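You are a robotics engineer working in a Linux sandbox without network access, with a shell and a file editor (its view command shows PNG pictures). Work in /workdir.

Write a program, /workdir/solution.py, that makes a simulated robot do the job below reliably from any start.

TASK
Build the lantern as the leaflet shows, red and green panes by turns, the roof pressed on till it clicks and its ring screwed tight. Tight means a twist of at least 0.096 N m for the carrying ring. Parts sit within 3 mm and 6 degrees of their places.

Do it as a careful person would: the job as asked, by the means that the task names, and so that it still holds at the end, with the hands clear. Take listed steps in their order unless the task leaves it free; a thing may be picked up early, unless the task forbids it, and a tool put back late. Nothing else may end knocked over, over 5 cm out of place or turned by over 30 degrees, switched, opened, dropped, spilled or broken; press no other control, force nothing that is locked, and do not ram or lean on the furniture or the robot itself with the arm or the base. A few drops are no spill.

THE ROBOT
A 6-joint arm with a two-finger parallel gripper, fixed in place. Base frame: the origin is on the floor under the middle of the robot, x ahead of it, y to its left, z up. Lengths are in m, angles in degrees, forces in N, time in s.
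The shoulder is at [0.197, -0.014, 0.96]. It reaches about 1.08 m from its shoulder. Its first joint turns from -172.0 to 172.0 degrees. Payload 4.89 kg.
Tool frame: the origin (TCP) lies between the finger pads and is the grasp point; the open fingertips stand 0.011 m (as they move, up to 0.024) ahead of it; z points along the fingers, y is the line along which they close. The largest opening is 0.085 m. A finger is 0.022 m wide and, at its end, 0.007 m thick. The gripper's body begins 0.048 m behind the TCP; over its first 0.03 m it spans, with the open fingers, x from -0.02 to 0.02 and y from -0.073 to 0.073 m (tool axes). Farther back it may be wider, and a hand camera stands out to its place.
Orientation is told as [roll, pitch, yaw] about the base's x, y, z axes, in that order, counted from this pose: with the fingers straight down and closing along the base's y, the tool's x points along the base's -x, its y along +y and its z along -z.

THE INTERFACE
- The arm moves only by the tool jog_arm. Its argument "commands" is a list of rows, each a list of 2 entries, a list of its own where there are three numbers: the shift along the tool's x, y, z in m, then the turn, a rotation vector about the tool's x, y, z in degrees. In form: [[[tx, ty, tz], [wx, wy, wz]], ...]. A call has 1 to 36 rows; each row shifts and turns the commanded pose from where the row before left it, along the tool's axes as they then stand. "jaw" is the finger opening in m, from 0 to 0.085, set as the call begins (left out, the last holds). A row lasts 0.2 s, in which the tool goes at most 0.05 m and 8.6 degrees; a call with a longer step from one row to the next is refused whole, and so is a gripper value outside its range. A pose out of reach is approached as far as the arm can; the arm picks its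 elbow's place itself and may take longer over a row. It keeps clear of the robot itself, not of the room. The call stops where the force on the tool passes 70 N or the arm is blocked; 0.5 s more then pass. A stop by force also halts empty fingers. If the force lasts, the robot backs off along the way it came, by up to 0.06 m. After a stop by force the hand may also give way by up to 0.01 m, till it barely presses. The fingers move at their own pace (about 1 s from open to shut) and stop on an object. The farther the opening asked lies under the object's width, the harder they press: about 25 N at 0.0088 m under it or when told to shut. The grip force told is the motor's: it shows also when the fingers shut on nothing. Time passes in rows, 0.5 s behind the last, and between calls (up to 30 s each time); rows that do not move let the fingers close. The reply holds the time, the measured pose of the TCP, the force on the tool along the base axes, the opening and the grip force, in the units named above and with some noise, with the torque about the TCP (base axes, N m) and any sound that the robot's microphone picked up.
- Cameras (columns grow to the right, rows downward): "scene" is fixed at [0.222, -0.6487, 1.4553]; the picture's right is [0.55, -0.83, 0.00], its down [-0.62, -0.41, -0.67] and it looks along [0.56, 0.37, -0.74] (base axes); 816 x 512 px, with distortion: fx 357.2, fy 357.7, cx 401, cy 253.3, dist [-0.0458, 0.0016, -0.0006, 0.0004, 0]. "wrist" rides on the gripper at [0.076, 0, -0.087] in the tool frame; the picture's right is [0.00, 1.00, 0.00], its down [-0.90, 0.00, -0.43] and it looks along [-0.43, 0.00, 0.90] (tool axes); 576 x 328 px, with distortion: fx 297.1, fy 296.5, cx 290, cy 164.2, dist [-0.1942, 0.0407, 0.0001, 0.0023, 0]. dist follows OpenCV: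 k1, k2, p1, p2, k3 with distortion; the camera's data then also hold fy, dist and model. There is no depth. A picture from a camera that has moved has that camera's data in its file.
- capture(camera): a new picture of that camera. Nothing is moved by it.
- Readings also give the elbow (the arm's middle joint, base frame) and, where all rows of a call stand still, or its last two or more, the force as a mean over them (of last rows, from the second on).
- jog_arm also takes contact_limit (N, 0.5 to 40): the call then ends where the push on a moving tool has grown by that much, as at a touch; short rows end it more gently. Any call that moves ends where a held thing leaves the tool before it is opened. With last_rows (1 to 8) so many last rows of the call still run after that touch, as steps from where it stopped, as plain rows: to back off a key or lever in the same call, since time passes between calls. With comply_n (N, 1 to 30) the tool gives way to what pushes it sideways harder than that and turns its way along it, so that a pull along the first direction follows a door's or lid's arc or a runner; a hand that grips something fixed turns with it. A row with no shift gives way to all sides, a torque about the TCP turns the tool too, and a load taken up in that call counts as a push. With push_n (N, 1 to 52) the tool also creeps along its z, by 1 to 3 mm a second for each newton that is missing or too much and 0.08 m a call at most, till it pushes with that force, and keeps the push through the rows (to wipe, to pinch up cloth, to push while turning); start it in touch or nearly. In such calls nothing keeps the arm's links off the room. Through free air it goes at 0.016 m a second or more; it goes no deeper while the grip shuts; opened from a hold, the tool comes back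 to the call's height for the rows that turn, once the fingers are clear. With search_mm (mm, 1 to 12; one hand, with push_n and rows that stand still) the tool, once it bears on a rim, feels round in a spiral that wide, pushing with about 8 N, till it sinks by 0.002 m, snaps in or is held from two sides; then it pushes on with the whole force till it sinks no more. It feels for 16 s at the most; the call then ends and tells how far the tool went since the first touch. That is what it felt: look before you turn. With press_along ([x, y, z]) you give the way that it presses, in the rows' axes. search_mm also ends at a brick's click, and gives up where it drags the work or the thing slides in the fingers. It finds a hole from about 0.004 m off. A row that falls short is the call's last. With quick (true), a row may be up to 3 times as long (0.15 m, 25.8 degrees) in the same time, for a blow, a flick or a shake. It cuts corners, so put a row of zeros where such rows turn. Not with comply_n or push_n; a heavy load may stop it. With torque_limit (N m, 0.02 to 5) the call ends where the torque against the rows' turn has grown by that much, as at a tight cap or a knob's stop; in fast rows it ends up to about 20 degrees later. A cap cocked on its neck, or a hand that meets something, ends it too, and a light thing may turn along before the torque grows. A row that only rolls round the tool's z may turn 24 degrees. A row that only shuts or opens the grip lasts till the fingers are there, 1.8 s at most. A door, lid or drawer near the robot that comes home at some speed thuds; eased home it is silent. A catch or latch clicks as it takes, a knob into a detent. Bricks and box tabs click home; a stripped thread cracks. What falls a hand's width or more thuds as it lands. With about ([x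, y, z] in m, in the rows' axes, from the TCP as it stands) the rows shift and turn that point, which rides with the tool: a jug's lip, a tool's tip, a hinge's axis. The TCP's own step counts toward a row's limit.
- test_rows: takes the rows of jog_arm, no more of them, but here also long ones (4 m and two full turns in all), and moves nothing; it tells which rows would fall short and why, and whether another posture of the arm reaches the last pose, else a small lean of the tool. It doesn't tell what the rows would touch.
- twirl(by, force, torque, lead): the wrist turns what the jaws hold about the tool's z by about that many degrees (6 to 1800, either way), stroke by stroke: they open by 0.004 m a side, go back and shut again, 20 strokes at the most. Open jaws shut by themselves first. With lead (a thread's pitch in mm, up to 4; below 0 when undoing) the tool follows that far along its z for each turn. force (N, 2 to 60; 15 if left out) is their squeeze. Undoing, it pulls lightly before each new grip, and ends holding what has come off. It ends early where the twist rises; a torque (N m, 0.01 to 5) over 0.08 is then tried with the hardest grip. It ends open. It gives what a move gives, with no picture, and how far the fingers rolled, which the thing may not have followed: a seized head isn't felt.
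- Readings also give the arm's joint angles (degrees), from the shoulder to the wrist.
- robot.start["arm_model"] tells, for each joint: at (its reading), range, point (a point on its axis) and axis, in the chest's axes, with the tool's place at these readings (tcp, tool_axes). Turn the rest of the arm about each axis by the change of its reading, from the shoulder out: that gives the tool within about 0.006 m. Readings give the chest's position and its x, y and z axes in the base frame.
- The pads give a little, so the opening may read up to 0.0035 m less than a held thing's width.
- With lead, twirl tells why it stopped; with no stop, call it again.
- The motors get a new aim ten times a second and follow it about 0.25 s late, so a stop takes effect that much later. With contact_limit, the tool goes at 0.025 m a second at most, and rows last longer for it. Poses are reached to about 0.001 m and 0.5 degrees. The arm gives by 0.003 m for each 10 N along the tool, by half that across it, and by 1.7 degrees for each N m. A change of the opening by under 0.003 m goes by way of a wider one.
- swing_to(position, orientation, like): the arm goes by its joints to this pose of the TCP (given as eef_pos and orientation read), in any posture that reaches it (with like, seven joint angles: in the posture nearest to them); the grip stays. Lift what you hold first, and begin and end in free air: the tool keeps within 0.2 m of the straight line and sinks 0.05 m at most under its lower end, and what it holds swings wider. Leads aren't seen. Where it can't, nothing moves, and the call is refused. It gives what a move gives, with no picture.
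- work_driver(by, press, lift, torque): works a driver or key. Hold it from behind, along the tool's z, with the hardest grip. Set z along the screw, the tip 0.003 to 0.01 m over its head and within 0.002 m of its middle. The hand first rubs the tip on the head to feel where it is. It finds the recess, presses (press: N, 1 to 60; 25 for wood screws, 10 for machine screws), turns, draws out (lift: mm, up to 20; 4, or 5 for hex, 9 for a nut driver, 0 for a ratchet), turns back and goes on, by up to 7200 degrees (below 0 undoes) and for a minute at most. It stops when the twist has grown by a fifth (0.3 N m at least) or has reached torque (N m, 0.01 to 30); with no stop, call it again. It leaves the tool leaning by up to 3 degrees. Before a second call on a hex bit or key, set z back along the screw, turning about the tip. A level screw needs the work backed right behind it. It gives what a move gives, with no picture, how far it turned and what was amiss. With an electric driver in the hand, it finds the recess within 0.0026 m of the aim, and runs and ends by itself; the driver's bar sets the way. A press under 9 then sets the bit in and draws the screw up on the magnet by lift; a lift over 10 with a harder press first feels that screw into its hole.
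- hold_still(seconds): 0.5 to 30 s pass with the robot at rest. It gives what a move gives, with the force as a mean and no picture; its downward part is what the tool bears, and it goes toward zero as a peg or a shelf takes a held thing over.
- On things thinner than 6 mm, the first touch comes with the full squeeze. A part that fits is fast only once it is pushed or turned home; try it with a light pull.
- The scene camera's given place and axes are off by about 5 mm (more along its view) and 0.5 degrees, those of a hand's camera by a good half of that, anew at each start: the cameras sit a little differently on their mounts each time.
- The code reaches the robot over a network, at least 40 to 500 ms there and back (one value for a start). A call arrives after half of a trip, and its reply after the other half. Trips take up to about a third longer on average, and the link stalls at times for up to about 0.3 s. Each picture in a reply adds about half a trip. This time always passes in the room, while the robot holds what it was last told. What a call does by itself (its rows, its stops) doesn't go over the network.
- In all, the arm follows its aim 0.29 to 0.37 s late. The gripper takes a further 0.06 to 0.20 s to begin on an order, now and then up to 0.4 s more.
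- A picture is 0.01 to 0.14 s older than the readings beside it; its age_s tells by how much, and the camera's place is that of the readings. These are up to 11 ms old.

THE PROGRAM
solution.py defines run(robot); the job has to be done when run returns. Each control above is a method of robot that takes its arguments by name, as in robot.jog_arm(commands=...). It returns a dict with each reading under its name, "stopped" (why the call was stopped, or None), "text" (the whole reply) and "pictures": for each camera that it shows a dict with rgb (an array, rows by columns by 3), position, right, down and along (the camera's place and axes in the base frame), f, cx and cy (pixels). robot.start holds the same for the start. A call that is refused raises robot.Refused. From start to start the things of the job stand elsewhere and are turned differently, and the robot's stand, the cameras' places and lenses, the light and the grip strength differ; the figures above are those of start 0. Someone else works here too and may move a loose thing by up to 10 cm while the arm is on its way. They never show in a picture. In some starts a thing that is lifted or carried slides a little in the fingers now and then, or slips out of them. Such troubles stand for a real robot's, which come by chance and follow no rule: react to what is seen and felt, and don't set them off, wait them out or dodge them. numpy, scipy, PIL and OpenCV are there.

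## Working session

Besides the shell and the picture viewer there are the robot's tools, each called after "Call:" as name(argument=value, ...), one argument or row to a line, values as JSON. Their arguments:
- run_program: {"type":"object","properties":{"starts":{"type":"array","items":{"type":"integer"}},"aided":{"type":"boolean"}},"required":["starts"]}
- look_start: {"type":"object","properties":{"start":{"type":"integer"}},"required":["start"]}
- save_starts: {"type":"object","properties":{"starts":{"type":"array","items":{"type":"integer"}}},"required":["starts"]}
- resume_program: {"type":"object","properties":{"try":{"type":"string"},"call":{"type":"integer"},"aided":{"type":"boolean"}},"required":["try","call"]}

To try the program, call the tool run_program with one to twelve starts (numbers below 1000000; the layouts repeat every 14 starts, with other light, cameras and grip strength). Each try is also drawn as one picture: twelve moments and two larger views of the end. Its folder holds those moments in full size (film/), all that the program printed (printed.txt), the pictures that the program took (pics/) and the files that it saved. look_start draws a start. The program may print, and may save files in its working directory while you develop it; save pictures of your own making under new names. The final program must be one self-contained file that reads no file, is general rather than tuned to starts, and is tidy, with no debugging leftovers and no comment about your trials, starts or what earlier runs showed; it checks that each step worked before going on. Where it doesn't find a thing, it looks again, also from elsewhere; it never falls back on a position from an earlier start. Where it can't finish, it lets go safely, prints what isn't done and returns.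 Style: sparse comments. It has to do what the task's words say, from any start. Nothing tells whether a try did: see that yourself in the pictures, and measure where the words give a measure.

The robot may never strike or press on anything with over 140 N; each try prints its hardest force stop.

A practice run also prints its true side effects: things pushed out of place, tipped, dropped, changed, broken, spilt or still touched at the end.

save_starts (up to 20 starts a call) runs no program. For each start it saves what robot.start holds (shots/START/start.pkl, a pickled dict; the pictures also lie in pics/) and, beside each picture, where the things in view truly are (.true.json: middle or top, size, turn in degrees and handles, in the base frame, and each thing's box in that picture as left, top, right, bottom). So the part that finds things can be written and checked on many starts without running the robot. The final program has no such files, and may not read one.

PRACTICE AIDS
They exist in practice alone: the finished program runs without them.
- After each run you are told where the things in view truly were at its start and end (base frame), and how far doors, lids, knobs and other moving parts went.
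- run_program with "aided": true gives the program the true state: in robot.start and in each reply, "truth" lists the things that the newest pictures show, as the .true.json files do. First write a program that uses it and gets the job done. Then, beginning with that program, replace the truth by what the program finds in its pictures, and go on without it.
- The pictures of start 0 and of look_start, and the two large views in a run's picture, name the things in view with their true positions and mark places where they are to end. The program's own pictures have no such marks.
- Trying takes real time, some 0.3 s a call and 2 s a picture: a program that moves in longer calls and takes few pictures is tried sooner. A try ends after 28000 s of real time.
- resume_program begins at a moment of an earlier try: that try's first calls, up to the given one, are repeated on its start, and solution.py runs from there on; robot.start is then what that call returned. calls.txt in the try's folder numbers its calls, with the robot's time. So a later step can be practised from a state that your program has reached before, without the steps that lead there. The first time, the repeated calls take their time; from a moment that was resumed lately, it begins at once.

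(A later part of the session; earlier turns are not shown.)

```bash
cd /workdir; cat src/p1_geom.py; cat src/p3_arm.py
```

```text
"""Builds the lantern: cup, tea light, red panes, green panes, bands, roof, ring.

Lengths are in mm and angles in degrees; only the class Arm speaks metres.
A pose is a 4 x 4 matrix. A thing's origin lies in the middle of its underside.
"""
from collections import namedtuple
from copy import copy
from functools import lru_cache
from itertools import product

import cv2
import numpy as np
from scipy.spatial.transform import Rotation

# Sizes of the kit's parts.
FLOOR, POST_TOP, POST_RADIUS, CHANNEL, BASE_RADIUS = 18.0, 110.0, 62.7, 53.65, 75.0
SHEET_WIDTH, SHEET_THICK, PANE_HEIGHT, BAND_HEIGHT = 53.0, 3.0, 62.0, 28.0
RACK_WIDTH, RACK_LENGTH, RACK_HEIGHT, SLOT_FLOOR = 60.0, 238.0, 16.0, 8.0
SLOTS = np.arange(-100.0, 101.0, 40.0)
CUP_HEIGHT, TEA_HEIGHT, STUD_TOP, PEG_TOP, HOOP_WIDTH = 50.2, 17.0, 73.5, 28.0, 35.0
TEA_SEAT, ROOF_SEAT, RING_START, RING_PITCH = 61.0, 102.0, 172.4, 1.0

NAMES = {"base": "base", "cup": "candle cup", "tea": "tea light", "red": "red pane", "green": "green pane",
         "band": "pierced band", "roof": "roof", "ring": "carrying ring"}
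UP = np.array([0.0, 0.0, 1.0])


class Trouble(Exception):
    """A step can't be finished."""


class Lost(Trouble):
    """The part is not where it was thought to be: not in the hand, or not in its place."""


def wrap(angle, period=360.0, near=0.0):
    return (angle - near + period / 2) % period - period / 2 + near


def heading(vector):
    return np.degrees(np.arctan2(vector[1], vector[0]))


def towards(angle):
    return np.array([np.cos(np.radians(angle)), np.sin(np.radians(angle)), 0.0])


def pose(place=(0, 0, 0), turn=(0, 0, 0)):
    result = np.eye(4)
    result[:3, :3] = Rotation.from_rotvec(np.radians(turn)).as_matrix()
    result[:3, 3] = place
    return result


def standing(place, yaw=0.0):
    return pose(place, (0, 0, yaw))


def tool_pose(place, yaw, lean=0.0):
    """Fingers down, then leaned towards the heading yaw; the camera looks that way too."""
    return standing(place, yaw) @ pose(turn=(0, 180 - lean, 0))


def raised(frame, height):
    return pose(UP * height) @ frame


def at(frame):
    return frame[:3, 3]


def yaw_of(frame):
    return heading(frame[:3, 1]) - 90


def turn_between(first, second):
    return np.degrees(Rotation.from_matrix(first[:3, :3].T @ second[:3, :3]).as_rotvec())


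def tilt_of(frame):
    return np.degrees(np.arccos(np.clip(frame[2, 2], -1, 1)))


def apply(frame, points):
    return np.asarray(points) @ frame[:3, :3].T + at(frame)


def inverse(frame):
    return np.linalg.inv(frame)


def length(vector):
    return np.linalg.norm(vector, axis=-1)


def lathe(profile, sides=36):
    angles = np.radians(30 + np.arange(sides) * 360 / sides)
    stretch = 1 / np.cos(np.pi / sides)
    return np.array([[r * stretch * np.cos(a), r * stretch * np.sin(a), z]
                     for r, z in profile for a in angles])


def box(xs, ys, zs):
    return np.array([[x, y, z] for x in xs for y in ys for z in zs], float)


def prism(half_width, section):
    return np.array([[x, y, z] for x in (-half_width, half_width) for y, z in section], float)


def hoop(radius, wire, height, pieces=18):
    a, b = np.meshgrid(np.linspace(0, 2 * np.pi, pieces + 1), np.arange(10) * np.pi / 5, indexing="ij")
    out = radius + wire * np.cos(b)
    rings = np.stack([out * np.cos(a), wire * np.sin(b), height + out * np.sin(a)], -1)
    return [rings[i:i + 2].reshape(-1, 3) for i in range(pieces)]


def base_shape():
    parts = [lathe([(64.5, 10.5), (64.5, 14.5), (62.2, 16.8)], 6)]
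    for side in range(6):
        spin = standing((0, 0, 0), 60 * side)
        for sign in (1, -1):
            parts.append(apply(spin, box((50.0, 57.3), (23 * sign, 29.1 * sign), (16.8, POST_TOP))))
        parts.append(apply(spin, lathe([(2.9, 16.8), (2.9, POST_TOP)], 12) + towards(30) * POST_RADIUS))
    return parts


def slabs(width, depth, height, across=1, along=1):
    """A box, cut into smaller ones."""
    xs, ys = np.linspace(-width / 2, width / 2, across + 1), np.linspace(-depth / 2, depth / 2, along + 1)
    return [box(xs[i:i + 2], ys[j:j + 2], (0, height)) for i in range(across) for j in range(along)]


def racked_shape(height):
    return [slabs(SHEET_WIDTH, SHEET_THICK, height)[0] + (0, y, SLOT_FLOOR) for y in SLOTS]


def placed(frame, shape):
    return [apply(frame, part) for part in shape]


# A shape is a list of convex parts.
SHEETS = {"red": PANE_HEIGHT, "green": PANE_HEIGHT, "band": BAND_HEIGHT}
SHAPES = {
    "base": base_shape(),
    "roof": [lathe([(62.6, 0), (62.6, 11.1), (54.5, 15.6)], 6),
             lathe([(54.5, 15.6), (42.8, 32.7), (27.9, 44.8), (12.2, 51)], 6),
             lathe([(12.2, 40), (12.2, 64.5)]), lathe([(2.2, 50), (2.2, STUD_TOP)], 12)],
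    "cup": [lathe([(15.8, 0), (15.8, 1.4), (7.1, 8.5)]), lathe([(7.1, 5), (7.1, 40)]),
            lathe([(7.1, 32.8), (22.2, 42.6), (22.2, CUP_HEIGHT)])],
    "ring": [lathe([(10.15, 0), (10.15, 3.1), (7.3, 5.7)], 24),
             lathe([(7.3, 3), (7.3, 13.4), (3, 16.4)], 24)] + hoop(14.9, 2.63, 31),
    "tea": [lathe([(19, TEA_HEIGHT - 0.01), (19, TEA_HEIGHT)])],
    "rack": slabs(RACK_WIDTH, RACK_LENGTH, RACK_HEIGHT),
    **{kind: slabs(SHEET_WIDTH, SHEET_THICK, height) for kind, height in SHEETS.items()},
}
RACK_TABS = [box((-13, 13), (side * 116, side * 146), (0, 8)) for side in (1, -1)]
PERIOD = {"base": 60, "roof": 60, "ring": 180, "rack": 180}

# The same things as the hand has to keep clear of them.
BULK = {**SHAPES, "rack": slabs(RACK_WIDTH - 6, RACK_LENGTH + 30, RACK_HEIGHT - 3, 3, 14),
        "tea": [lathe([(19, 0), (19, TEA_HEIGHT)])],
        **{kind: slabs(SHEET_WIDTH, SHEET_THICK, height, 8) for kind, height in SHEETS.items()}}


def fingertip(opening):
    """How far the fingertips stand ahead of the TCP."""
    return 24 - 57.15 + np.sqrt(57.15 ** 2 - (opening / 2 - 5.5) ** 2)


def finger_shape(opening):
    y, z = opening / 2, fingertip(opening)
    finger = [prism(11, [(y, z), (y + 7, z), (y + 7.5, z - 37), (y, z - 37)]),
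              prism(7.5, [(y + 7, z - 3), (y + 14, z - 16), (y + 15, z - 37), (y + 7, z - 37)]),
              prism(13.5, [(y + 1, z - 37), (y + 16, z - 33), (y + 31, z - 48), (y + 1, z - 50)]),
              prism(19.5, [(y + 1, z - 41), (y + 10, z - 38), (y + 31, z - 50), (66, -72), (66, -90), (7, -90)])]
    return finger + [part * (1, -1, 1) for part in finger]


# The arm's links.
PAN_AXIS, UPPER_ARM, FOREARM, SIDESTEP, WRIST, HAND = np.array([60.0, 0.0, 960.0]), 425, 392, 134, 100, 242
STRETCH, ROLL_LIMIT, SITE_RADIUS = 812, 170, 828
STILL = [[0, 0, 0], [0, 0, 0]]


def radius(place):
    return length(np.asarray(place)[..., :2] - PAN_AXIS[:2])


def bearing(place):
    return heading(np.asarray(place)[:2] - PAN_AXIS[:2])


def polar(distance, angle, z):
    return PAN_AXIS * (1, 1, 0) + towards(angle) * distance + UP * z


class Posture:
    """How the arm stands for a pose of the tool."""

    def __init__(self, tool):
        x, z = tool[:3, 0], tool[:3, 2]
        wrist = at(tool) - HAND * z
        self.pan = bearing(wrist) - np.degrees(np.arcsin(SIDESTEP / max(radius(wrist), SIDESTEP)))
        side = towards(self.pan + 90)
        ahead = np.cross(z, side) / length(np.cross(z, side))
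        self.roll = np.degrees(np.arctan2(-x @ np.cross(z, ahead), -x @ ahead))
        self.chain = [at(tool) - 150 * z, wrist, wrist - WRIST * ahead, wrist - WRIST * ahead - SIDESTEP * side]
        self.stretch = length(self.chain[-1] - PAN_AXIS)
        self.possible = self.stretch < STRETCH and abs(self.roll) < ROLL_LIMIT

    def balls(self):
        """The wrist and the forearm as balls: x, y, z, radius."""
        way = (self.chain[-1] - PAN_AXIS) / self.stretch
        along = min((UPPER_ARM ** 2 - FOREARM ** 2 + self.stretch ** 2) / (2 * self.stretch), UPPER_ARM)
        upward = np.cross(way, towards(self.pan + 90))
        chain = self.chain + [PAN_AXIS + way * along + upward * np.sqrt(UPPER_ARM ** 2 - along ** 2)]
        centres = np.vstack([np.linspace(a, b, int(length(b - a) / 25) + 2) for a, b in zip(chain, chain[1:])])
        housing = self.chain[-1] - np.outer((0, 20), towards(self.pan + 90))
        return np.vstack([np.c_[centres, np.full(len(centres), 48.0)], np.c_[housing, np.full(2, 66.0)]])


@lru_cache(maxsize=64)
def hand_balls(opening):
    """The fingers, the gripper's body and the camera as balls in the tool's frame."""
    points = []
    for part in finger_shape(opening):
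        for side in part.reshape(2, -1, 3):
            points += [np.linspace(a, b, int(length(b - a) / 6) + 1, endpoint=False)
                       for a, b in zip(side, np.roll(side, -1, 0))]
    points = np.vstack(points)
    points = np.vstack([points, points[points[:, 0] > 0] * (0, 1, 1)])
    body = [(0, 0, -70, 22), (0, 0, -105, 42), (0, 0, -130, 42), (76, 0, -87, 34), (50, 0, -115, 28)]
    return np.vstack([np.c_[points, np.ones(len(points))], body])


def columns(parts):
    """Upright cylinders around the parts: x, y, radius, top."""
    return np.array([[*p[:, :2].mean(0), length(p[:, :2] - p[:, :2].mean(0)).max(), p[:, 2].max()] for p in parts])


def all_balls(tool, hand):
    return np.vstack([np.c_[apply(tool, hand[:, :3]), hand[:, 3]], Posture(tool).balls()])


def lowest(tool, hand, arm=False):
    balls = all_balls(tool, hand) if arm else np.c_[apply(tool, hand[:, :3]), hand[:, 3]]
    return (balls[:, 2] - balls[:, 3]).min()


def clearance(tool, hand, obstacles, ample=15.0):
    """The least gap between the obstacles and the hand or the arm, up to an ample one."""
    gaps = [ample]
    balls = all_balls(tool, hand)
    for group in (balls[balls[:, 3] <= 1], balls[balls[:, 3] > 1]):
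        middle = group[:, :2].mean(0)
        span = (length(group[:, :2] - middle) + group[:, 3]).max() + ample
        near = obstacles[(length(obstacles[:, :2] - middle) - obstacles[:, 2] < span)
                         & (obstacles[:, 3] > (group[:, 2] - group[:, 3]).min() - ample)]
        aside = length(group[:, None, :2] - near[:, :2]) - near[:, 2]
        above = group[:, 2:3] - near[:, 3]
        gap = np.where((aside > 0) & (above > 0), np.hypot(aside, above), np.maximum(aside, above))
        gaps.append((gap - group[:, 3:]).min(initial=ample))
    return min(gaps)


def within_reach(tool):
    """The pose, leaned outward as little as the arm needs."""
    axis = towards(bearing(at(tool)) - 90)
    for lean in np.arange(0, 40, 0.5):
        leaned = pose(at(tool), axis * lean) @ pose(-at(tool)) @ tool
        if Posture(leaned).stretch < STRETCH + 1:
            return leaned
    return tool


def waypoints(start, goal, step):
    """Poses along a straight line, with the hand turning the way that its last joint allows."""
    def numbers(tool):
        axis = np.cross(-UP, tool[:3, 2])
        swing = axis * np.degrees(np.arctan2(length(axis), -tool[2, 2])) / max(length(axis), 1e-9)
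        posture = Posture(tool)
        return np.r_[at(tool), swing, wrap(yaw_of(pose(turn=-swing) @ tool), near=posture.pan - posture.roll)]

    first, last = numbers(start), numbers(goal)
    change = last - first
    count = int(np.ceil(max(length(change[:3]) / step, (length(change[3:6]) + abs(change[6])) / 7, 0.01)))
    return [within_reach(pose(v[:3], v[3:6]) @ tool_pose((0, 0, 0), v[6]))
            for v in np.linspace(first, last, count + 1)[1:]]


class Arm:
    def __init__(self, robot):
        self.robot, self.eye = robot, Eye()
        self.holding = self.latched = False
        self.read(robot.start)

    def read(self, reply):
        turn = Rotation.from_euler("xyz", reply["orientation"], degrees=True).as_rotvec()
        self.tool = pose(np.array(reply["eef_pos"]) * 1000, np.degrees(turn)) @ pose(turn=(0, 180, 0))
        self.opening, self.squeeze = reply["gripper_width"] * 1000, reply["grasp_force"]
        self.force = np.array(reply.get("mean force", reply["ft_force"]), float)
        self.twist = -np.array(reply["wrist_torque"], float) @ self.tool[:3, 2]
        self.stopped = reply.get("stopped") or ""
        if "leant on" in reply["text"]:
            self.stopped += " the arm leant on something"
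        self.listen(reply)

    def listen(self, reply):
        """The roof's catch snaps as it takes and pops as it lets go."""
        heard = str(reply.get("heard"))
        if "snap" in heard or "pop" in heard:
            self.latched = heard.rfind("snap") > heard.rfind("pop")

    def look(self):
        reply = self.robot.capture(camera="wrist")
        self.listen(reply)
        return Shot(reply["pictures"]["wrist"], self.tool, self.opening, self.eye)

    def jog(self, rows, opening=None, **options):
        """Runs rows given in mm and degrees. True if something stopped them."""
        if opening is not None:
            options["jaw"] = float(np.clip(opening, 0, 85)) / 1000
        for first in range(0, len(rows), 36):
            commands = [[[float(v) / 1000 for v in shift], [float(v) for v in turn]]
                        for shift, turn in rows[first:first + 36]]
            self.read(self.robot.jog_arm(commands=commands, **options))
            if self.holding and (self.opening < self.holding - 1.5 or "left the tool" in self.stopped):
                self.holding = False
                raise Lost("it slipped out of the fingers")
            if self.stopped:
                return True
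        return False

    def follow(self, frames, **options):
        rows = []
        for before, after in zip([self.tool] + frames, frames):
            shift, turn = at(inverse(before) @ after), turn_between(before, after)
            count = int(max(length(shift) / 49, length(turn) / 8.5)) + 1
            rows += [[pose(turn=-turn * k / count)[:3, :3] @ shift / count, turn / count] for k in range(count)]
        return self.jog(rows, **options)

    def move(self, goal, step=40, **options):
        return self.follow(waypoints(self.tool, goal, step), **options)

    def travel(self, goal, height, opening=None):
        """Up to that height, across, and down to the goal."""
        height = max(height, min(at(self.tool)[2], at(goal)[2]))
        frames, start = [], self.tool
        for stop in (raised(start, max(height - at(start)[2], 0)), raised(goal, max(height - at(goal)[2], 0)), goal):
            if length(at(stop) - at(start)) + length(turn_between(start, stop)) > 1:
                frames += waypoints(start, stop, 30 if self.holding else 42)
                frames.append(frames[-1])
                start = stop
        if self.follow(frames or [goal], opening=opening):
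            raise Trouble("the arm was stopped on its way: " + self.stopped)

    def settle(self, goal, ahead=20.0, tolerance=0.45, tries=6):
        """Brings the point so far ahead of the TCP onto that of the goal, by the arm's own readings."""
        point = np.array([0, 0, ahead])
        if length(at(goal) - at(self.tool)) > 3:
            self.move(goal, 15)
        for _ in range(tries):
            miss, turn = apply(goal, point) - apply(self.tool, point), turn_between(self.tool, goal)
            turn = 0.7 * turn * (length(turn) > 0.45)
            if length(miss[:2]) < tolerance and abs(miss[2]) < min(1.2, 0.3 + tolerance) and not turn.any():
                break
            self.jog([[0.7 * miss @ self.tool[:3, :3] - np.cross(np.radians(turn), point), turn], STILL])

    def feel(self, way, stages, limit):
        """Goes along a way in stages of (distance, step), past light rubbing. True if it met something."""
        origin, ends = at(self.tool), np.cumsum([distance for distance, _ in stages])
        for _ in range(8):
            before = gone = (at(self.tool) - origin) @ way
            rows = []
            while gone < ends[-1] - 0.2:
                step = min(stages[np.searchsorted(ends, gone + 0.1)][1], ends[-1] - gone)
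                rows.append([way @ self.tool[:3, :3] * step, (0, 0, 0)])
                gone += step
            if not self.jog(rows, contact_limit=limit):
                return False
            if (at(self.tool) - origin) @ way - before < 0.8:
                break
        return True

    def grip(self):
        self.jog([STILL] * 3, opening=0)
        return self.opening

    def ease_grip(self, squeeze):
        """From the full grip on a thin part down to that squeeze."""
        self.jog([STILL] * 3, opening=self.opening * (1 - squeeze / max(self.squeeze, 2 * squeeze)))

    def release(self, opening):
        self.holding = False
        self.jog([STILL] * 2, opening=opening)
```

```bash
cd /workdir; cat src/p2_vision.py
```

```text
# The layer in which each kind of thing shows: where it stands as it was laid out, and however it lies.
COLOURS = {"tea": "white", "rack": "pale", "band": "grey", "red": "red", "green": "green",
           **dict.fromkeys(("base", "roof", "cup", "ring"), "brass")}
FALLEN_COLOURS = {**COLOURS, "band": "tin", "red": "red glass", "green": "green glass"}
EDGE_LAYERS = {"brass": "yellow", "white": "blue", **dict.fromkeys(("tin", "red glass", "green glass"), "tones")}


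class Shot:
    """A picture from the hand camera, with its colours measured against the table's wood."""

    def __init__(self, picture, tool, opening, eye):
        self.eye, self.tool = eye, tool
        self.rgb = picture["rgb"].astype(np.float32)
        self.told = pose(np.array(picture["position"]) * 1000)
        axes = np.array([picture["right"], picture["down"], picture["along"]]).T
        self.told[:3, :3] = Rotation.from_matrix(axes).as_matrix()
        self.focal = np.array([picture["f"], picture["fy"]])
        self.centre = np.array([picture["cx"], picture["cy"]])
        self.dist = np.array(picture["dist"], float)
        self.seen = 1 - self.silhouette(placed(tool, finger_shape(opening)), 4)
        self.layers = None

    @property
    def camera(self):
        return self.told @ self.eye.mount

    def flat(self, points):
        local = apply(inverse(self.camera), points)
        return local[..., :2] / np.maximum(local[..., 2:], 5.0)

    def bend(self, flat):
        x, y = flat[..., 0], flat[..., 1]
        k1, k2, p1, p2 = self.dist[:4]
        r = np.minimum(x * x + y * y, 2.5)
        gain = 1 + r * (k1 + r * k2)
        bent = np.stack([x * gain + 2 * p1 * x * y + p2 * (r + 2 * x * x),
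                         y * gain + p1 * (r + 2 * y * y) + 2 * p2 * x * y], -1)
        return bent * self.focal + self.centre

    def pixel(self, points):
        return self.bend(self.flat(points))

    def silhouette(self, parts, grow=0):
        mask = np.zeros(self.rgb.shape[:2], np.uint8)
        for part in parts:
            hull = cv2.convexHull(np.clip(self.flat(part), -3, 3).astype(np.float32))[:, 0]
            steps = np.linspace(0, 1, 6, endpoint=False)[:, None]
            rim = (hull[:, None] * (1 - steps) + np.roll(hull, -1, 0)[:, None] * steps).reshape(-1, 2)
            cv2.fillPoly(mask, [np.round(self.bend(rim)).astype(np.int32)], 1)
        return cv2.dilate(mask, disc(grow)).astype(np.float32)

    def __getitem__(self, name):
        if self.layers is None:
            self.layers = colour_layers(self.rgb / self.eye.wood)
        return self.layers[name]


def disc(radius):
    return cv2.getStructuringElement(cv2.MORPH_ELLIPSE, (2 * radius + 1, 2 * radius + 1))


def ramp(value, low, high):
    return np.clip((value - low) / (high - low), 0, 1).astype(np.float32)


def wood_colour(shots):
    pixels = np.vstack([shot.rgb[::4, ::4].reshape(-1, 3) for shot in shots])
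    red, green, blue = pixels.T
    brown = (red > 1.15 * green) & (red < 1.7 * green) & (green > 1.08 * blue) & (green < 1.6 * blue)
    wood = pixels[brown & (green > 45)]
    return np.median(wood / wood[:, 1:2], axis=0) * np.median(wood[:, 1])


def filled(mask):
    """The mask with its holes closed."""
    rims = cv2.findContours(mask.astype(np.uint8), cv2.RETR_EXTERNAL, cv2.CHAIN_APPROX_SIMPLE)[0]
    return cv2.drawContours(np.zeros(mask.shape, np.uint8), rims, -1, 1, -1)


def colour_layers(relative):
    red, green, blue = (relative[..., i].astype(np.float32) for i in range(3))
    light = 0.3 * red + 0.7 * green
    yellow = light - blue
    tint, warm = yellow / (light + 0.1), (red - green) / (light + 0.1)
    hue = cv2.GaussianBlur((green - 0.583 * red - 0.417 * blue) / (light + 0.1), (0, 0), 0.8)
    brass = ramp(tint, 0.2, 0.34) * ramp(warm, -0.5, -0.35) * ramp(hue, -0.02, 0.04)
    near_brass = filled(cv2.morphologyEx((brass > 0.5).astype(np.uint8), cv2.MORPH_CLOSE, disc(5)))
    reddish, greenish = ramp(hue, -0.05, -0.1), ramp(hue, 0.09, 0.13) * ramp(warm, -0.25, -0.35)
    grey, white = ramp((blue - red) / (light + 0.1), 0.12, 0.3), ramp(blue, 1.9, 2.3) * ramp(tint, -0.1, -0.2)
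    # A band's face may mirror the wood; then only its holes tell it from the grain.
    corners = cv2.cornerMinEigenVal(cv2.GaussianBlur(np.log(light + 0.3), (0, 0), 0.7), 7, ksize=3)
    pierced = ramp(np.sqrt(abs(corners) / np.percentile(corners, 35)), 3, 5)
    return {"light": light, "yellow": yellow, "tint": tint, "blue": blue, "grey": grey, "white": white,
            "tones": np.log(relative + 0.15).astype(np.float32),
            "brass": np.maximum(brass, near_brass * ramp(light, 1.7, 2.0)),
            "red": ramp(warm, 0.25, 0.45) * ramp(hue, -0.04, -0.1),
            "green": ramp(warm, -0.5, -0.7),
            "glass": np.maximum(reddish, greenish),
            "red glass": np.maximum(reddish, white),
            "green glass": np.maximum(greenish, white),
            "tin": cv2.morphologyEx(np.maximum(grey * (1 - greenish), pierced), cv2.MORPH_CLOSE, disc(4)),
            "pale": ramp(hue, 0.025, 0.045) * ramp(hue, 0.14, 0.11) * ramp(tint, -0.15, -0.05),
            "wood": ramp(abs(hue), 0.035, 0.02) * ramp(abs(tint), 0.2, 0.14) * ramp(light, 0.35, 0.5)}


class Eye:
    """What all pictures share: the error of the camera's mount and the wood's colour."""

    def __init__(self):
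        self.mount, self.wood = np.eye(4), None


def sample(image, pixels):
    table = pixels.reshape(len(pixels) if pixels.ndim > 1 else 1, -1, 2).astype(np.float32)
    values = cv2.remap(image, table, None, cv2.INTER_LINEAR)
    return values.reshape(pixels.shape[:-1] + image.shape[2:])


class Grid:
    """A level square seen from above; index [i, j] runs along x and y."""

    def __init__(self, centre, half, cell):
        self.cell, self.count = cell, 8 * int(np.ceil(half / cell / 4))
        self.corner = np.array(centre[:2], float) - cell * (self.count - 1) / 2

    def place(self, index):
        return self.corner + np.asarray(index) * self.cell

    def places(self):
        return self.place(np.moveaxis(np.indices((self.count, self.count)), 0, -1))

    def read(self, image, places):
        return sample(image.astype(np.float32), ((np.asarray(places)[..., :2] - self.corner) / self.cell)[..., ::-1])

    def warp(self, shot, image, z):
        nodes = self.place(np.moveaxis(np.indices((self.count // 8,) * 2), 0, -1) * 8 + 3.5)
        pixels = shot.pixel(np.dstack([nodes, np.full(nodes.shape[:2], z)]))
        return sample(image, cv2.resize(pixels.astype(np.float32), None, fx=8, fy=8))

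    def views(self, shots, masks, z):
        """Each mask, and where it is valid, laid onto the plane z."""
        laid = np.array([self.warp(s, np.dstack([m * s.seen, s.seen]), z) for s, m in zip(shots, masks)])
        return laid[..., 0], laid[..., 1]

    def share(self, shots, masks, z):
        """The share of the pictures in which each cell falls into the mask."""
        hits, seen = self.views(shots, masks, z)
        return (hits.sum(0) + 0.05) / (seen.sum(0) + 0.15)


def table_height(grid, shots):
    """The height at which the wood's grain agrees between the pictures."""
    grains = [(cv2.GaussianBlur(s["light"], (0, 0), 2) - cv2.GaussianBlur(s["light"], (0, 0), 8))
              * cv2.erode(s["wood"], disc(6)) for s in shots]

    def agreement(z):
        laid = grid.views(shots, grains, z)[0]
        return (laid.sum(0) ** 2).sum() / (laid ** 2).sum()

    rough = max(np.arange(600.0, 901.0, 15.0), key=agreement)
    return max(rough + np.arange(-9.0, 10.0, 3.0), key=agreement)


def probes(parts, count=260):
    """Points spread through a shape."""
    random = np.random.default_rng(0)
    sizes = np.array([length(np.ptp(part, axis=0)) for part in parts])
    points = []
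    for part, size in zip(parts, sizes):
        corners = part[random.integers(len(part), size=(int(np.ceil(count * size / sizes.sum())), 3))]
        mixed = (corners * random.dirichlet([0.6] * 3, len(corners))[..., None]).sum(1)
        points.append(0.9 * mixed + 0.1 * part.mean(0))
    return np.vstack(points)


def search(grid, shots, masks, points, z, yaws, allowed):
    """Where, and turned how, the points fall best into the masks of all pictures."""
    level = np.round(points[:, 2] / 5).astype(int)
    pad = int(length(points[:, :2]).max() / grid.cell) + 2
    planes = {k: np.pad(grid.share(shots, masks, z + 5 * k), pad) for k in set(level)}
    best = (-1.0, None)
    for yaw in yaws:
        shifts = np.round(apply(standing((0, 0, 0), yaw), points)[:, :2] / grid.cell).astype(int) + pad
        score = sum(planes[k][i:i + grid.count, j:j + grid.count] for k, (i, j) in zip(level, shifts))
        score = cv2.GaussianBlur(score / len(points), (0, 0), 0.8) * allowed
        index = np.unravel_index(score.argmax(), score.shape)
        if score[index] > best[0]:
            best = (float(score[index]), standing([*grid.place(index), z], yaw))
    return best


def tumble_search(grid, z, shots, colour, points, allowed, tilting, random):
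    """The pose above the table, turned any way and perhaps tilted, in which the points fall best into the colour."""
    images = [cv2.GaussianBlur(np.dstack([shot[colour] * shot.seen, shot.seen]), (0, 0), 0.8) for shot in shots]
    floor = z + (0 if tilting else points[:, 2].min())
    middle, points = points.mean(0), random.permutation(points - points.mean(0))

    def share(tally):
        return (tally[..., 0] + 0.15) / (tally[..., 1] + 0.6)

    def score(places, turns, count):
        cloud = places[:, None] + points[:count] @ turns.transpose(0, 2, 1)
        tally = sum(sample(image, shot.pixel(cloud)) for shot, image in zip(shots, images))
        return share(tally).mean(1) - 0.05 * np.maximum(floor - cloud[..., 2].min(1), 0)

    levels = floor + np.arange(1, 130, grid.cell)
    volume = np.array([share(sum(grid.warp(shot, image, level) for shot, image in zip(shots, images))) * allowed
                       for level in levels])
    chance = np.maximum(volume.ravel() - 0.6, 0).astype(float) ** 2 + 1e-12
    k, i, j = np.unravel_index(random.choice(volume.size, 12000, p=chance / chance.sum()), volume.shape)
    places, freedom = np.c_[grid.place(np.c_[i, j]), levels[k]], np.array([1, tilting, tilting])
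    angles = random.random((len(places), 3)) * 360 * freedom
    steps = np.geomspace(8, 0.15, 26)
    for step, keep in zip(steps, np.geomspace(150, 10, len(steps)).astype(int)):
        turns = Rotation.from_euler("ZXZ", angles, degrees=True)
        scores = score(places, turns.as_matrix(), 50 if step > 3 else len(points))
        best = np.argsort(-scores)[:keep]
        found = pose(places[best[0]], turns[int(best[0])].as_rotvec(degrees=True))
        noise = random.normal(size=(6, keep, 6)) * step * random.random((6, keep, 1))
        noise[0] = 0
        places = (places[best] + noise[..., :3]).reshape(-1, 3)
        angles = (angles[best] + 2.5 * noise[..., 3:] * freedom).reshape(-1, 3)
    return float(scores.max()), found @ pose(-middle)


def outline(shot, parts, blockers=(), gap=3.0):
    """Points on the visible rim of the parts, with the rim's outward direction in the picture."""
    hulls, rim = [], []
    for number, part in enumerate(list(parts) + list(blockers)):
        flat = shot.flat(part) * 300
        order = cv2.convexHull(flat.astype(np.float32), returnPoints=False)[:, 0]
        corner = flat[order]
        side = np.roll(corner, -1, 0) - corner
        size = length(side) + 1e-9
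        normal = np.c_[side[:, 1], -side[:, 0]] / size[:, None]
        hulls.append((normal, (normal * corner).sum(1) + (2 if number >= len(parts) else 0)))
        if number < len(parts) and size.sum() < 5000:
            run = np.r_[0, np.cumsum(size)]
            along = np.arange(gap / 2, run[-1], gap)
            k = np.searchsorted(run, along) - 1
            u = ((along - run[k]) / size[k])[:, None]
            rim.append(np.c_[part[order[k]] * (1 - u) + part[np.roll(order, -1)[k]] * u, normal[k]])
    rim = np.vstack(rim + [np.zeros((0, 5))])
    flat = shot.flat(rim[:, :3]) * 300
    keep = length(flat) < 400
    for step in (0.3, 3.0):
        for normal, offset in hulls:
            keep &= ((flat + rim[:, 3:] * step) @ normal.T - offset).max(1) > 0
    flat, rim = flat[keep] / 300, rim[keep]
    pixels = shot.bend(flat)
    tangent = shot.bend(flat + np.c_[-rim[:, 4], rim[:, 3]] * 1e-3) - pixels
    normal = np.c_[tangent[:, 1], -tangent[:, 0]] / length(tangent)[:, None]
    keep = sample(shot.seen, pixels + 4 * normal) > 0.99 if len(rim) else []
    return rim[keep, :3], pixels[keep], normal[keep]


def find_edges(shot, pixels, normal, colour, reach):
    """For each rim point, how far outward the colour really ends (nan where that isn't seen)."""
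    steps = np.arange(-reach - 3, reach + 3.01, 0.5)
    line = pixels[:, None] + normal[:, None] * steps[:, None]
    beside = np.c_[-normal[:, 1], normal[:, 0]][:, None]
    strength = shot[EDGE_LAYERS.get(colour, colour)]
    value = sum(sample(strength, line + beside * k) for k in (-1, 0, 1)) / 3
    drop, inside = value[:, 4:-8] - value[:, 8:-4], sample(shot[colour], line)
    if colour == "brass":
        tint = sample(shot["tint"], line)
        fits = (tint[:, 2:-10] > 0.25) & (tint[:, 11:-1] < 0.2) & (sample(shot["light"], line)[:, 11:-1] > 0.3)
    elif drop.ndim == 3:
        drop = 0.6 * length(drop)
        fits = inside[:, 2:-10] > 0.5
    else:
        fits = (inside[:, 1:-11] > 0.5) & (inside[:, 12:] < 0.5)
    fits[:, 1:-1] &= (drop[:, 1:-1] >= drop[:, 2:]) & (drop[:, 1:-1] > drop[:, :-2])
    fits[:, [0, -1]] = False
    score = np.where(fits & (drop > 0.1), np.minimum(drop, 0.3) / (1 + (steps[6:-6] / reach) ** 2), 0)
    rows, k = np.arange(len(score)), np.clip(score.argmax(1), 1, drop.shape[1] - 2)
    before, peak, after = drop[rows, k - 1], drop[rows, k], drop[rows, k + 1]
    offset = steps[6:-6][k] + 0.25 * (before - after) / np.minimum(before - 2 * peak + after, -1e-6)
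    return np.where(score[rows, k] > 0, offset, np.nan)


def refine(shots, shape, frame, spread, colour="brass", reaches=(8, 5, 3, 2, 2),
           pivot=None, blockers=(), calibrate=False):
    """Fits a shape's rim to the pictures. spread: how far it may shift and turn about the pivot's axes.

    Returns the pose and, for each picture, the share of the rim that was found where it should be.
    """
    eye, pivot = shots[0].eye, frame if pivot is None else pivot
    spread = np.r_[spread, np.array([3, 3, 3, 0.4, 0.4, 0.4]) * calibrate].astype(float)
    free, state = np.flatnonzero(spread), np.zeros(12)
    mount = eye.mount

    def moved_by(values):
        eye.mount = mount @ pose(values[6:9], values[9:])
        return pivot @ pose(values[:3], values[3:6]) @ inverse(pivot) @ frame

    for reach in reaches:
        now, marks, support = moved_by(state), [], []
        for shot in shots:
            points, pixels, normal = outline(shot, placed(now, shape), placed(now, blockers))
            offset = find_edges(shot, pixels, normal, colour, reach) if len(points) else np.zeros(0)
            good = np.isfinite(offset)
            support.append((abs(offset[good]) < 1).sum() / max(len(points), 20))
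            marks.append((shot, apply(inverse(now), points[good]), normal[good],
                          (pixels[good] * normal[good]).sum(1) + offset[good]))

        def misfit(values):
            moved = moved_by(values)
            return np.concatenate([(s.pixel(apply(moved, p)) * n).sum(1) - e for s, p, n, e in marks])

        error = misfit(state)
        slope = np.stack([(misfit(state + np.eye(12)[i] * 0.01) - error) / 0.01 for i in free], 1)
        step, stiffness = np.zeros(len(free)), spread[free] ** -2
        for _ in range(6):
            weight = 1 / (1 + ((error + slope @ step) / (0.2 * reach)) ** 2)
            step = np.linalg.solve(slope.T @ (slope * weight[:, None]) + np.diag(stiffness),
                                   -slope.T @ (weight * error) - stiffness * state[free])
        state[free] += step
    return moved_by(state), np.array(support)


def sight_sheet(shot, frame, height, colour, across=0.0, along=6.0, down=0.0):
    """Finds a sheet that is seen edge-on, within so much of the pose. Returns its pose and how plain it is."""
    def look(image, x, y, z):
        return sample(image, shot.pixel(apply(frame, np.stack(np.broadcast_arrays(x, y, z), -1))))

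    half, mask = SHEET_WIDTH / 2, shot[colour]
    span = np.linspace(3 - half, half - 3, 16)
    ys = np.arange(-across, across + 0.1, 0.25)
    strips = look(mask, span, (ys[:, None] + [-2.5, -1, 0, 1, 2.5])[..., None], height).mean(2)
    y = ys[(strips @ [-1, 1, 1, 1, -1] - 0.01 * abs(ys)).argmax()]
    near = half * np.sign(at(inverse(frame) @ shot.camera)[0])
    x, z = np.meshgrid(np.arange(-along, along + 0.1, 0.2), np.arange(-down, down / 5 + 0.1, 0.25))
    tones = np.log(cv2.GaussianBlur(shot.rgb, (0, 0), 0.6) + 12)

    def contrast(first, second):
        return np.sqrt(length(look(tones, *first) - look(tones, *second)))

    top = z + height
    inside = look(mask, x[..., None] + span, y, top[..., None]).mean(2)
    beyond = look(mask, x - near * 1.1, y, top)
    score = (contrast((x - near - 1, y, top), (x - near + 1, y, top))
             + contrast((x + near - 0.8, y, top), (x + near + 0.8, y, top))
             + 0.7 * contrast((x + near, y, z - 2), (x + near, y, z + 2))
             + inside - 0.7 * beyond - 0.02 * abs(x) - 0.005 * abs(z))
    best = np.unravel_index(score.argmax(), score.shape)
    return frame @ pose((x[best], y, z[best])), float(inside[best] - 0.5 * beyond[best])


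def pane_colour(shots, frame):
    points = apply(frame, probes(SHAPES["red"], 60))
    return max(("red", "green"), key=lambda colour: sum(
        sample(shot[colour] * shot.seen, shot.pixel(points)).sum() for shot in shots))


def paper_mask(shot, least=1500):
    """The leaflet: a white patch of at least so many pixels, with its drawings."""
    mask = np.zeros(shot.seen.shape, np.uint8)
    white = (shot["white"] * (1 - shot["brass"]) * shot.seen > 0.5).astype(np.uint8)
    for rim in cv2.findContours(white, cv2.RETR_EXTERNAL, cv2.CHAIN_APPROX_SIMPLE)[0]:
        if cv2.contourArea(cv2.convexHull(rim)) > least:
            cv2.fillConvexPoly(mask, cv2.convexHull(rim), 1)
    return cv2.dilate(mask, disc(3)).astype(np.float32)


def largest_patch(mask):
    count, labels, stats, _ = cv2.connectedComponentsWithStats(mask.astype(np.uint8))
    if count < 2:
        return np.zeros(mask.shape, np.uint8)
    return (labels == 1 + stats[1:, cv2.CC_STAT_AREA].argmax()).astype(np.uint8)


class Table:
    """The table's height, its top, and the strip that the leaflet takes up."""

    def __init__(self, shots):
        centre = np.mean([at(shot.tool) for shot in shots], axis=0)
        self.grid = Grid(centre, 620, 3)
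        self.z = table_height(Grid(centre, 620, 5), shots)
        self.chart(shots)

    def chart(self, shots):
        wood = self.grid.views(shots, [np.maximum(s["wood"], s["pale"]) for s in shots], self.z)[0]
        top = largest_patch(cv2.morphologyEx((wood.max(0) > 0.6).astype(np.uint8), cv2.MORPH_OPEN, disc(6)))
        cv2.fillConvexPoly(top, cv2.convexHull(cv2.findNonZero(top)), 1)
        self.leaflet = largest_patch(self.grid.share(shots, [paper_mask(s) for s in shots], self.z) > 0.7)
        self.room = cv2.distanceTransform(top & (1 - self.leaflet), cv2.DIST_L2, 5) * self.grid.cell

    def allows(self, places, margin=6):
        return self.grid.read(self.room, places) > margin

    def backdrop(self, shot):
        """The part of the picture that shows the table's top."""
        flat = np.moveaxis(np.indices(shot.seen.shape[::-1])[:, ::4, ::4], 0, -1).reshape(-1, 1, 2) + 1.5
        lens = np.array([[shot.focal[0], 0, shot.centre[0]], [0, shot.focal[1], shot.centre[1]], [0, 0, 1]])
        rays = np.c_[cv2.undistortPoints(flat, lens, shot.dist)[:, 0], np.ones(len(flat))] @ shot.camera[:3, :3].T
        hits = at(shot.camera) + rays * (self.z - at(shot.camera)[2]) / np.minimum(rays[:, 2:], -0.01)
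        mask = self.allows(hits.reshape(-1, shot.seen.shape[0] // 4, 3), 14).T.astype(np.float32)
        return cv2.resize(mask, shot.seen.shape[::-1])

    def leaflet_rim(self):
        rims = cv2.findContours(self.leaflet, cv2.RETR_EXTERNAL, cv2.CHAIN_APPROX_NONE)[0]
        return self.grid.place(np.vstack(rims)[::6, 0, ::-1]) if rims else np.zeros((0, 2))


def looks(kind):
    """How a fallen part may show: its attitude (None for any) and points in its colour."""
    upright = np.eye(4)
    if kind == "tea":
        return [(upright, lathe([(18, TEA_HEIGHT), (10, TEA_HEIGHT)], 24))]
    if kind not in SHEETS:
        return [(attitude, probes(SHAPES[kind], 200)) for attitude in (upright, None)]
    half, height = SHEET_WIDTH / 2, SHEETS[kind]
    face = box(np.linspace(1 - half, half - 1, 14), [0], np.linspace(1, height - 1, int(height / 4) + 1))
    rim = (abs(face[:, 0]) > half - 1.5) | (abs(face[:, 2] - height / 2) > height / 2 - 1.5)
    face = np.vstack([face[rim], face[rim], face[~rim][::3]])
    flat, sideways = pose((0, 0, SHEET_THICK / 2), (90, 0, 0)), pose((0, 0, half), (0, 90, 0))
    return [(attitude, face) for attitude in (upright, flat, sideways, None)]


def masked(shots, colour, table, known):
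    """The pictures without what the known things (kind, pose) hide, or show in that colour."""
    alike, others = [], []
    for kind, frame in known:
        if FALLEN_COLOURS.get(kind) == colour or (kind in ("tea", "rack") and colour != "brass"):
            alike += placed(frame, RACK_TABS if kind == "rack" else SHAPES[kind])
        if kind != "rack":
            others += placed(frame, SHAPES[kind])
    shots, blur = [copy(shot) for shot in shots], 4 * (colour == "tin")
    for shot in shots:
        covered = shot.silhouette(others, 1 + blur) * (1 - shot["grey" if colour == "tin" else colour])
        hidden = np.maximum(shot.silhouette(alike, 3 + blur), covered)
        shot.seen = cv2.erode(shot.seen, disc(blur)) * table.backdrop(shot) * (1 - hidden) * (1 - paper_mask(shot, 9000))
    return shots


def locate(kind, shots, table, grid, known):
    """Finds a part, however it lies, among the known things. Returns how plain it is, and its pose."""
    colour, results = FALLEN_COLOURS[kind], [(0.0, None)]
    shots, random = masked(shots, colour, table, known), np.random.default_rng(0)
    for attitude, points in looks(kind):
        free, allowed = attitude is None, table.allows(grid.places())
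        attitude = np.eye(4) if free else attitude
        for _ in range(6 if free else 3):
            share, frame = tumble_search(grid, table.z, shots, colour, apply(attitude, points), allowed, free, random)
            middle = apply(frame @ attitude, points.mean(0))
            frame, support = refine(shots, SHAPES[kind], frame @ attitude, (6, 6, 6, 15 * free, 15 * free, 15),
                                    colour, (10, 7, 5, 3, 2, 2), pose(middle))
            twin = any(length(apply(place, points.mean(0)) - middle) < 8 for other, place in known if other == kind)
            sunk = np.vstack(placed(frame, SHAPES[kind]))[:, 2].min() < table.z - 4
            plain = 0 if twin or sunk else share * np.sort(support)[-3:].mean() * (0.8 if free else 1)
            results.append((plain, frame))
            if share < 0.5 or plain > 0.45:
                break
            if plain < 0.15:
                allowed &= length(grid.places() - middle[:2]) > 25
    return max(results, key=lambda result: result[0])
```

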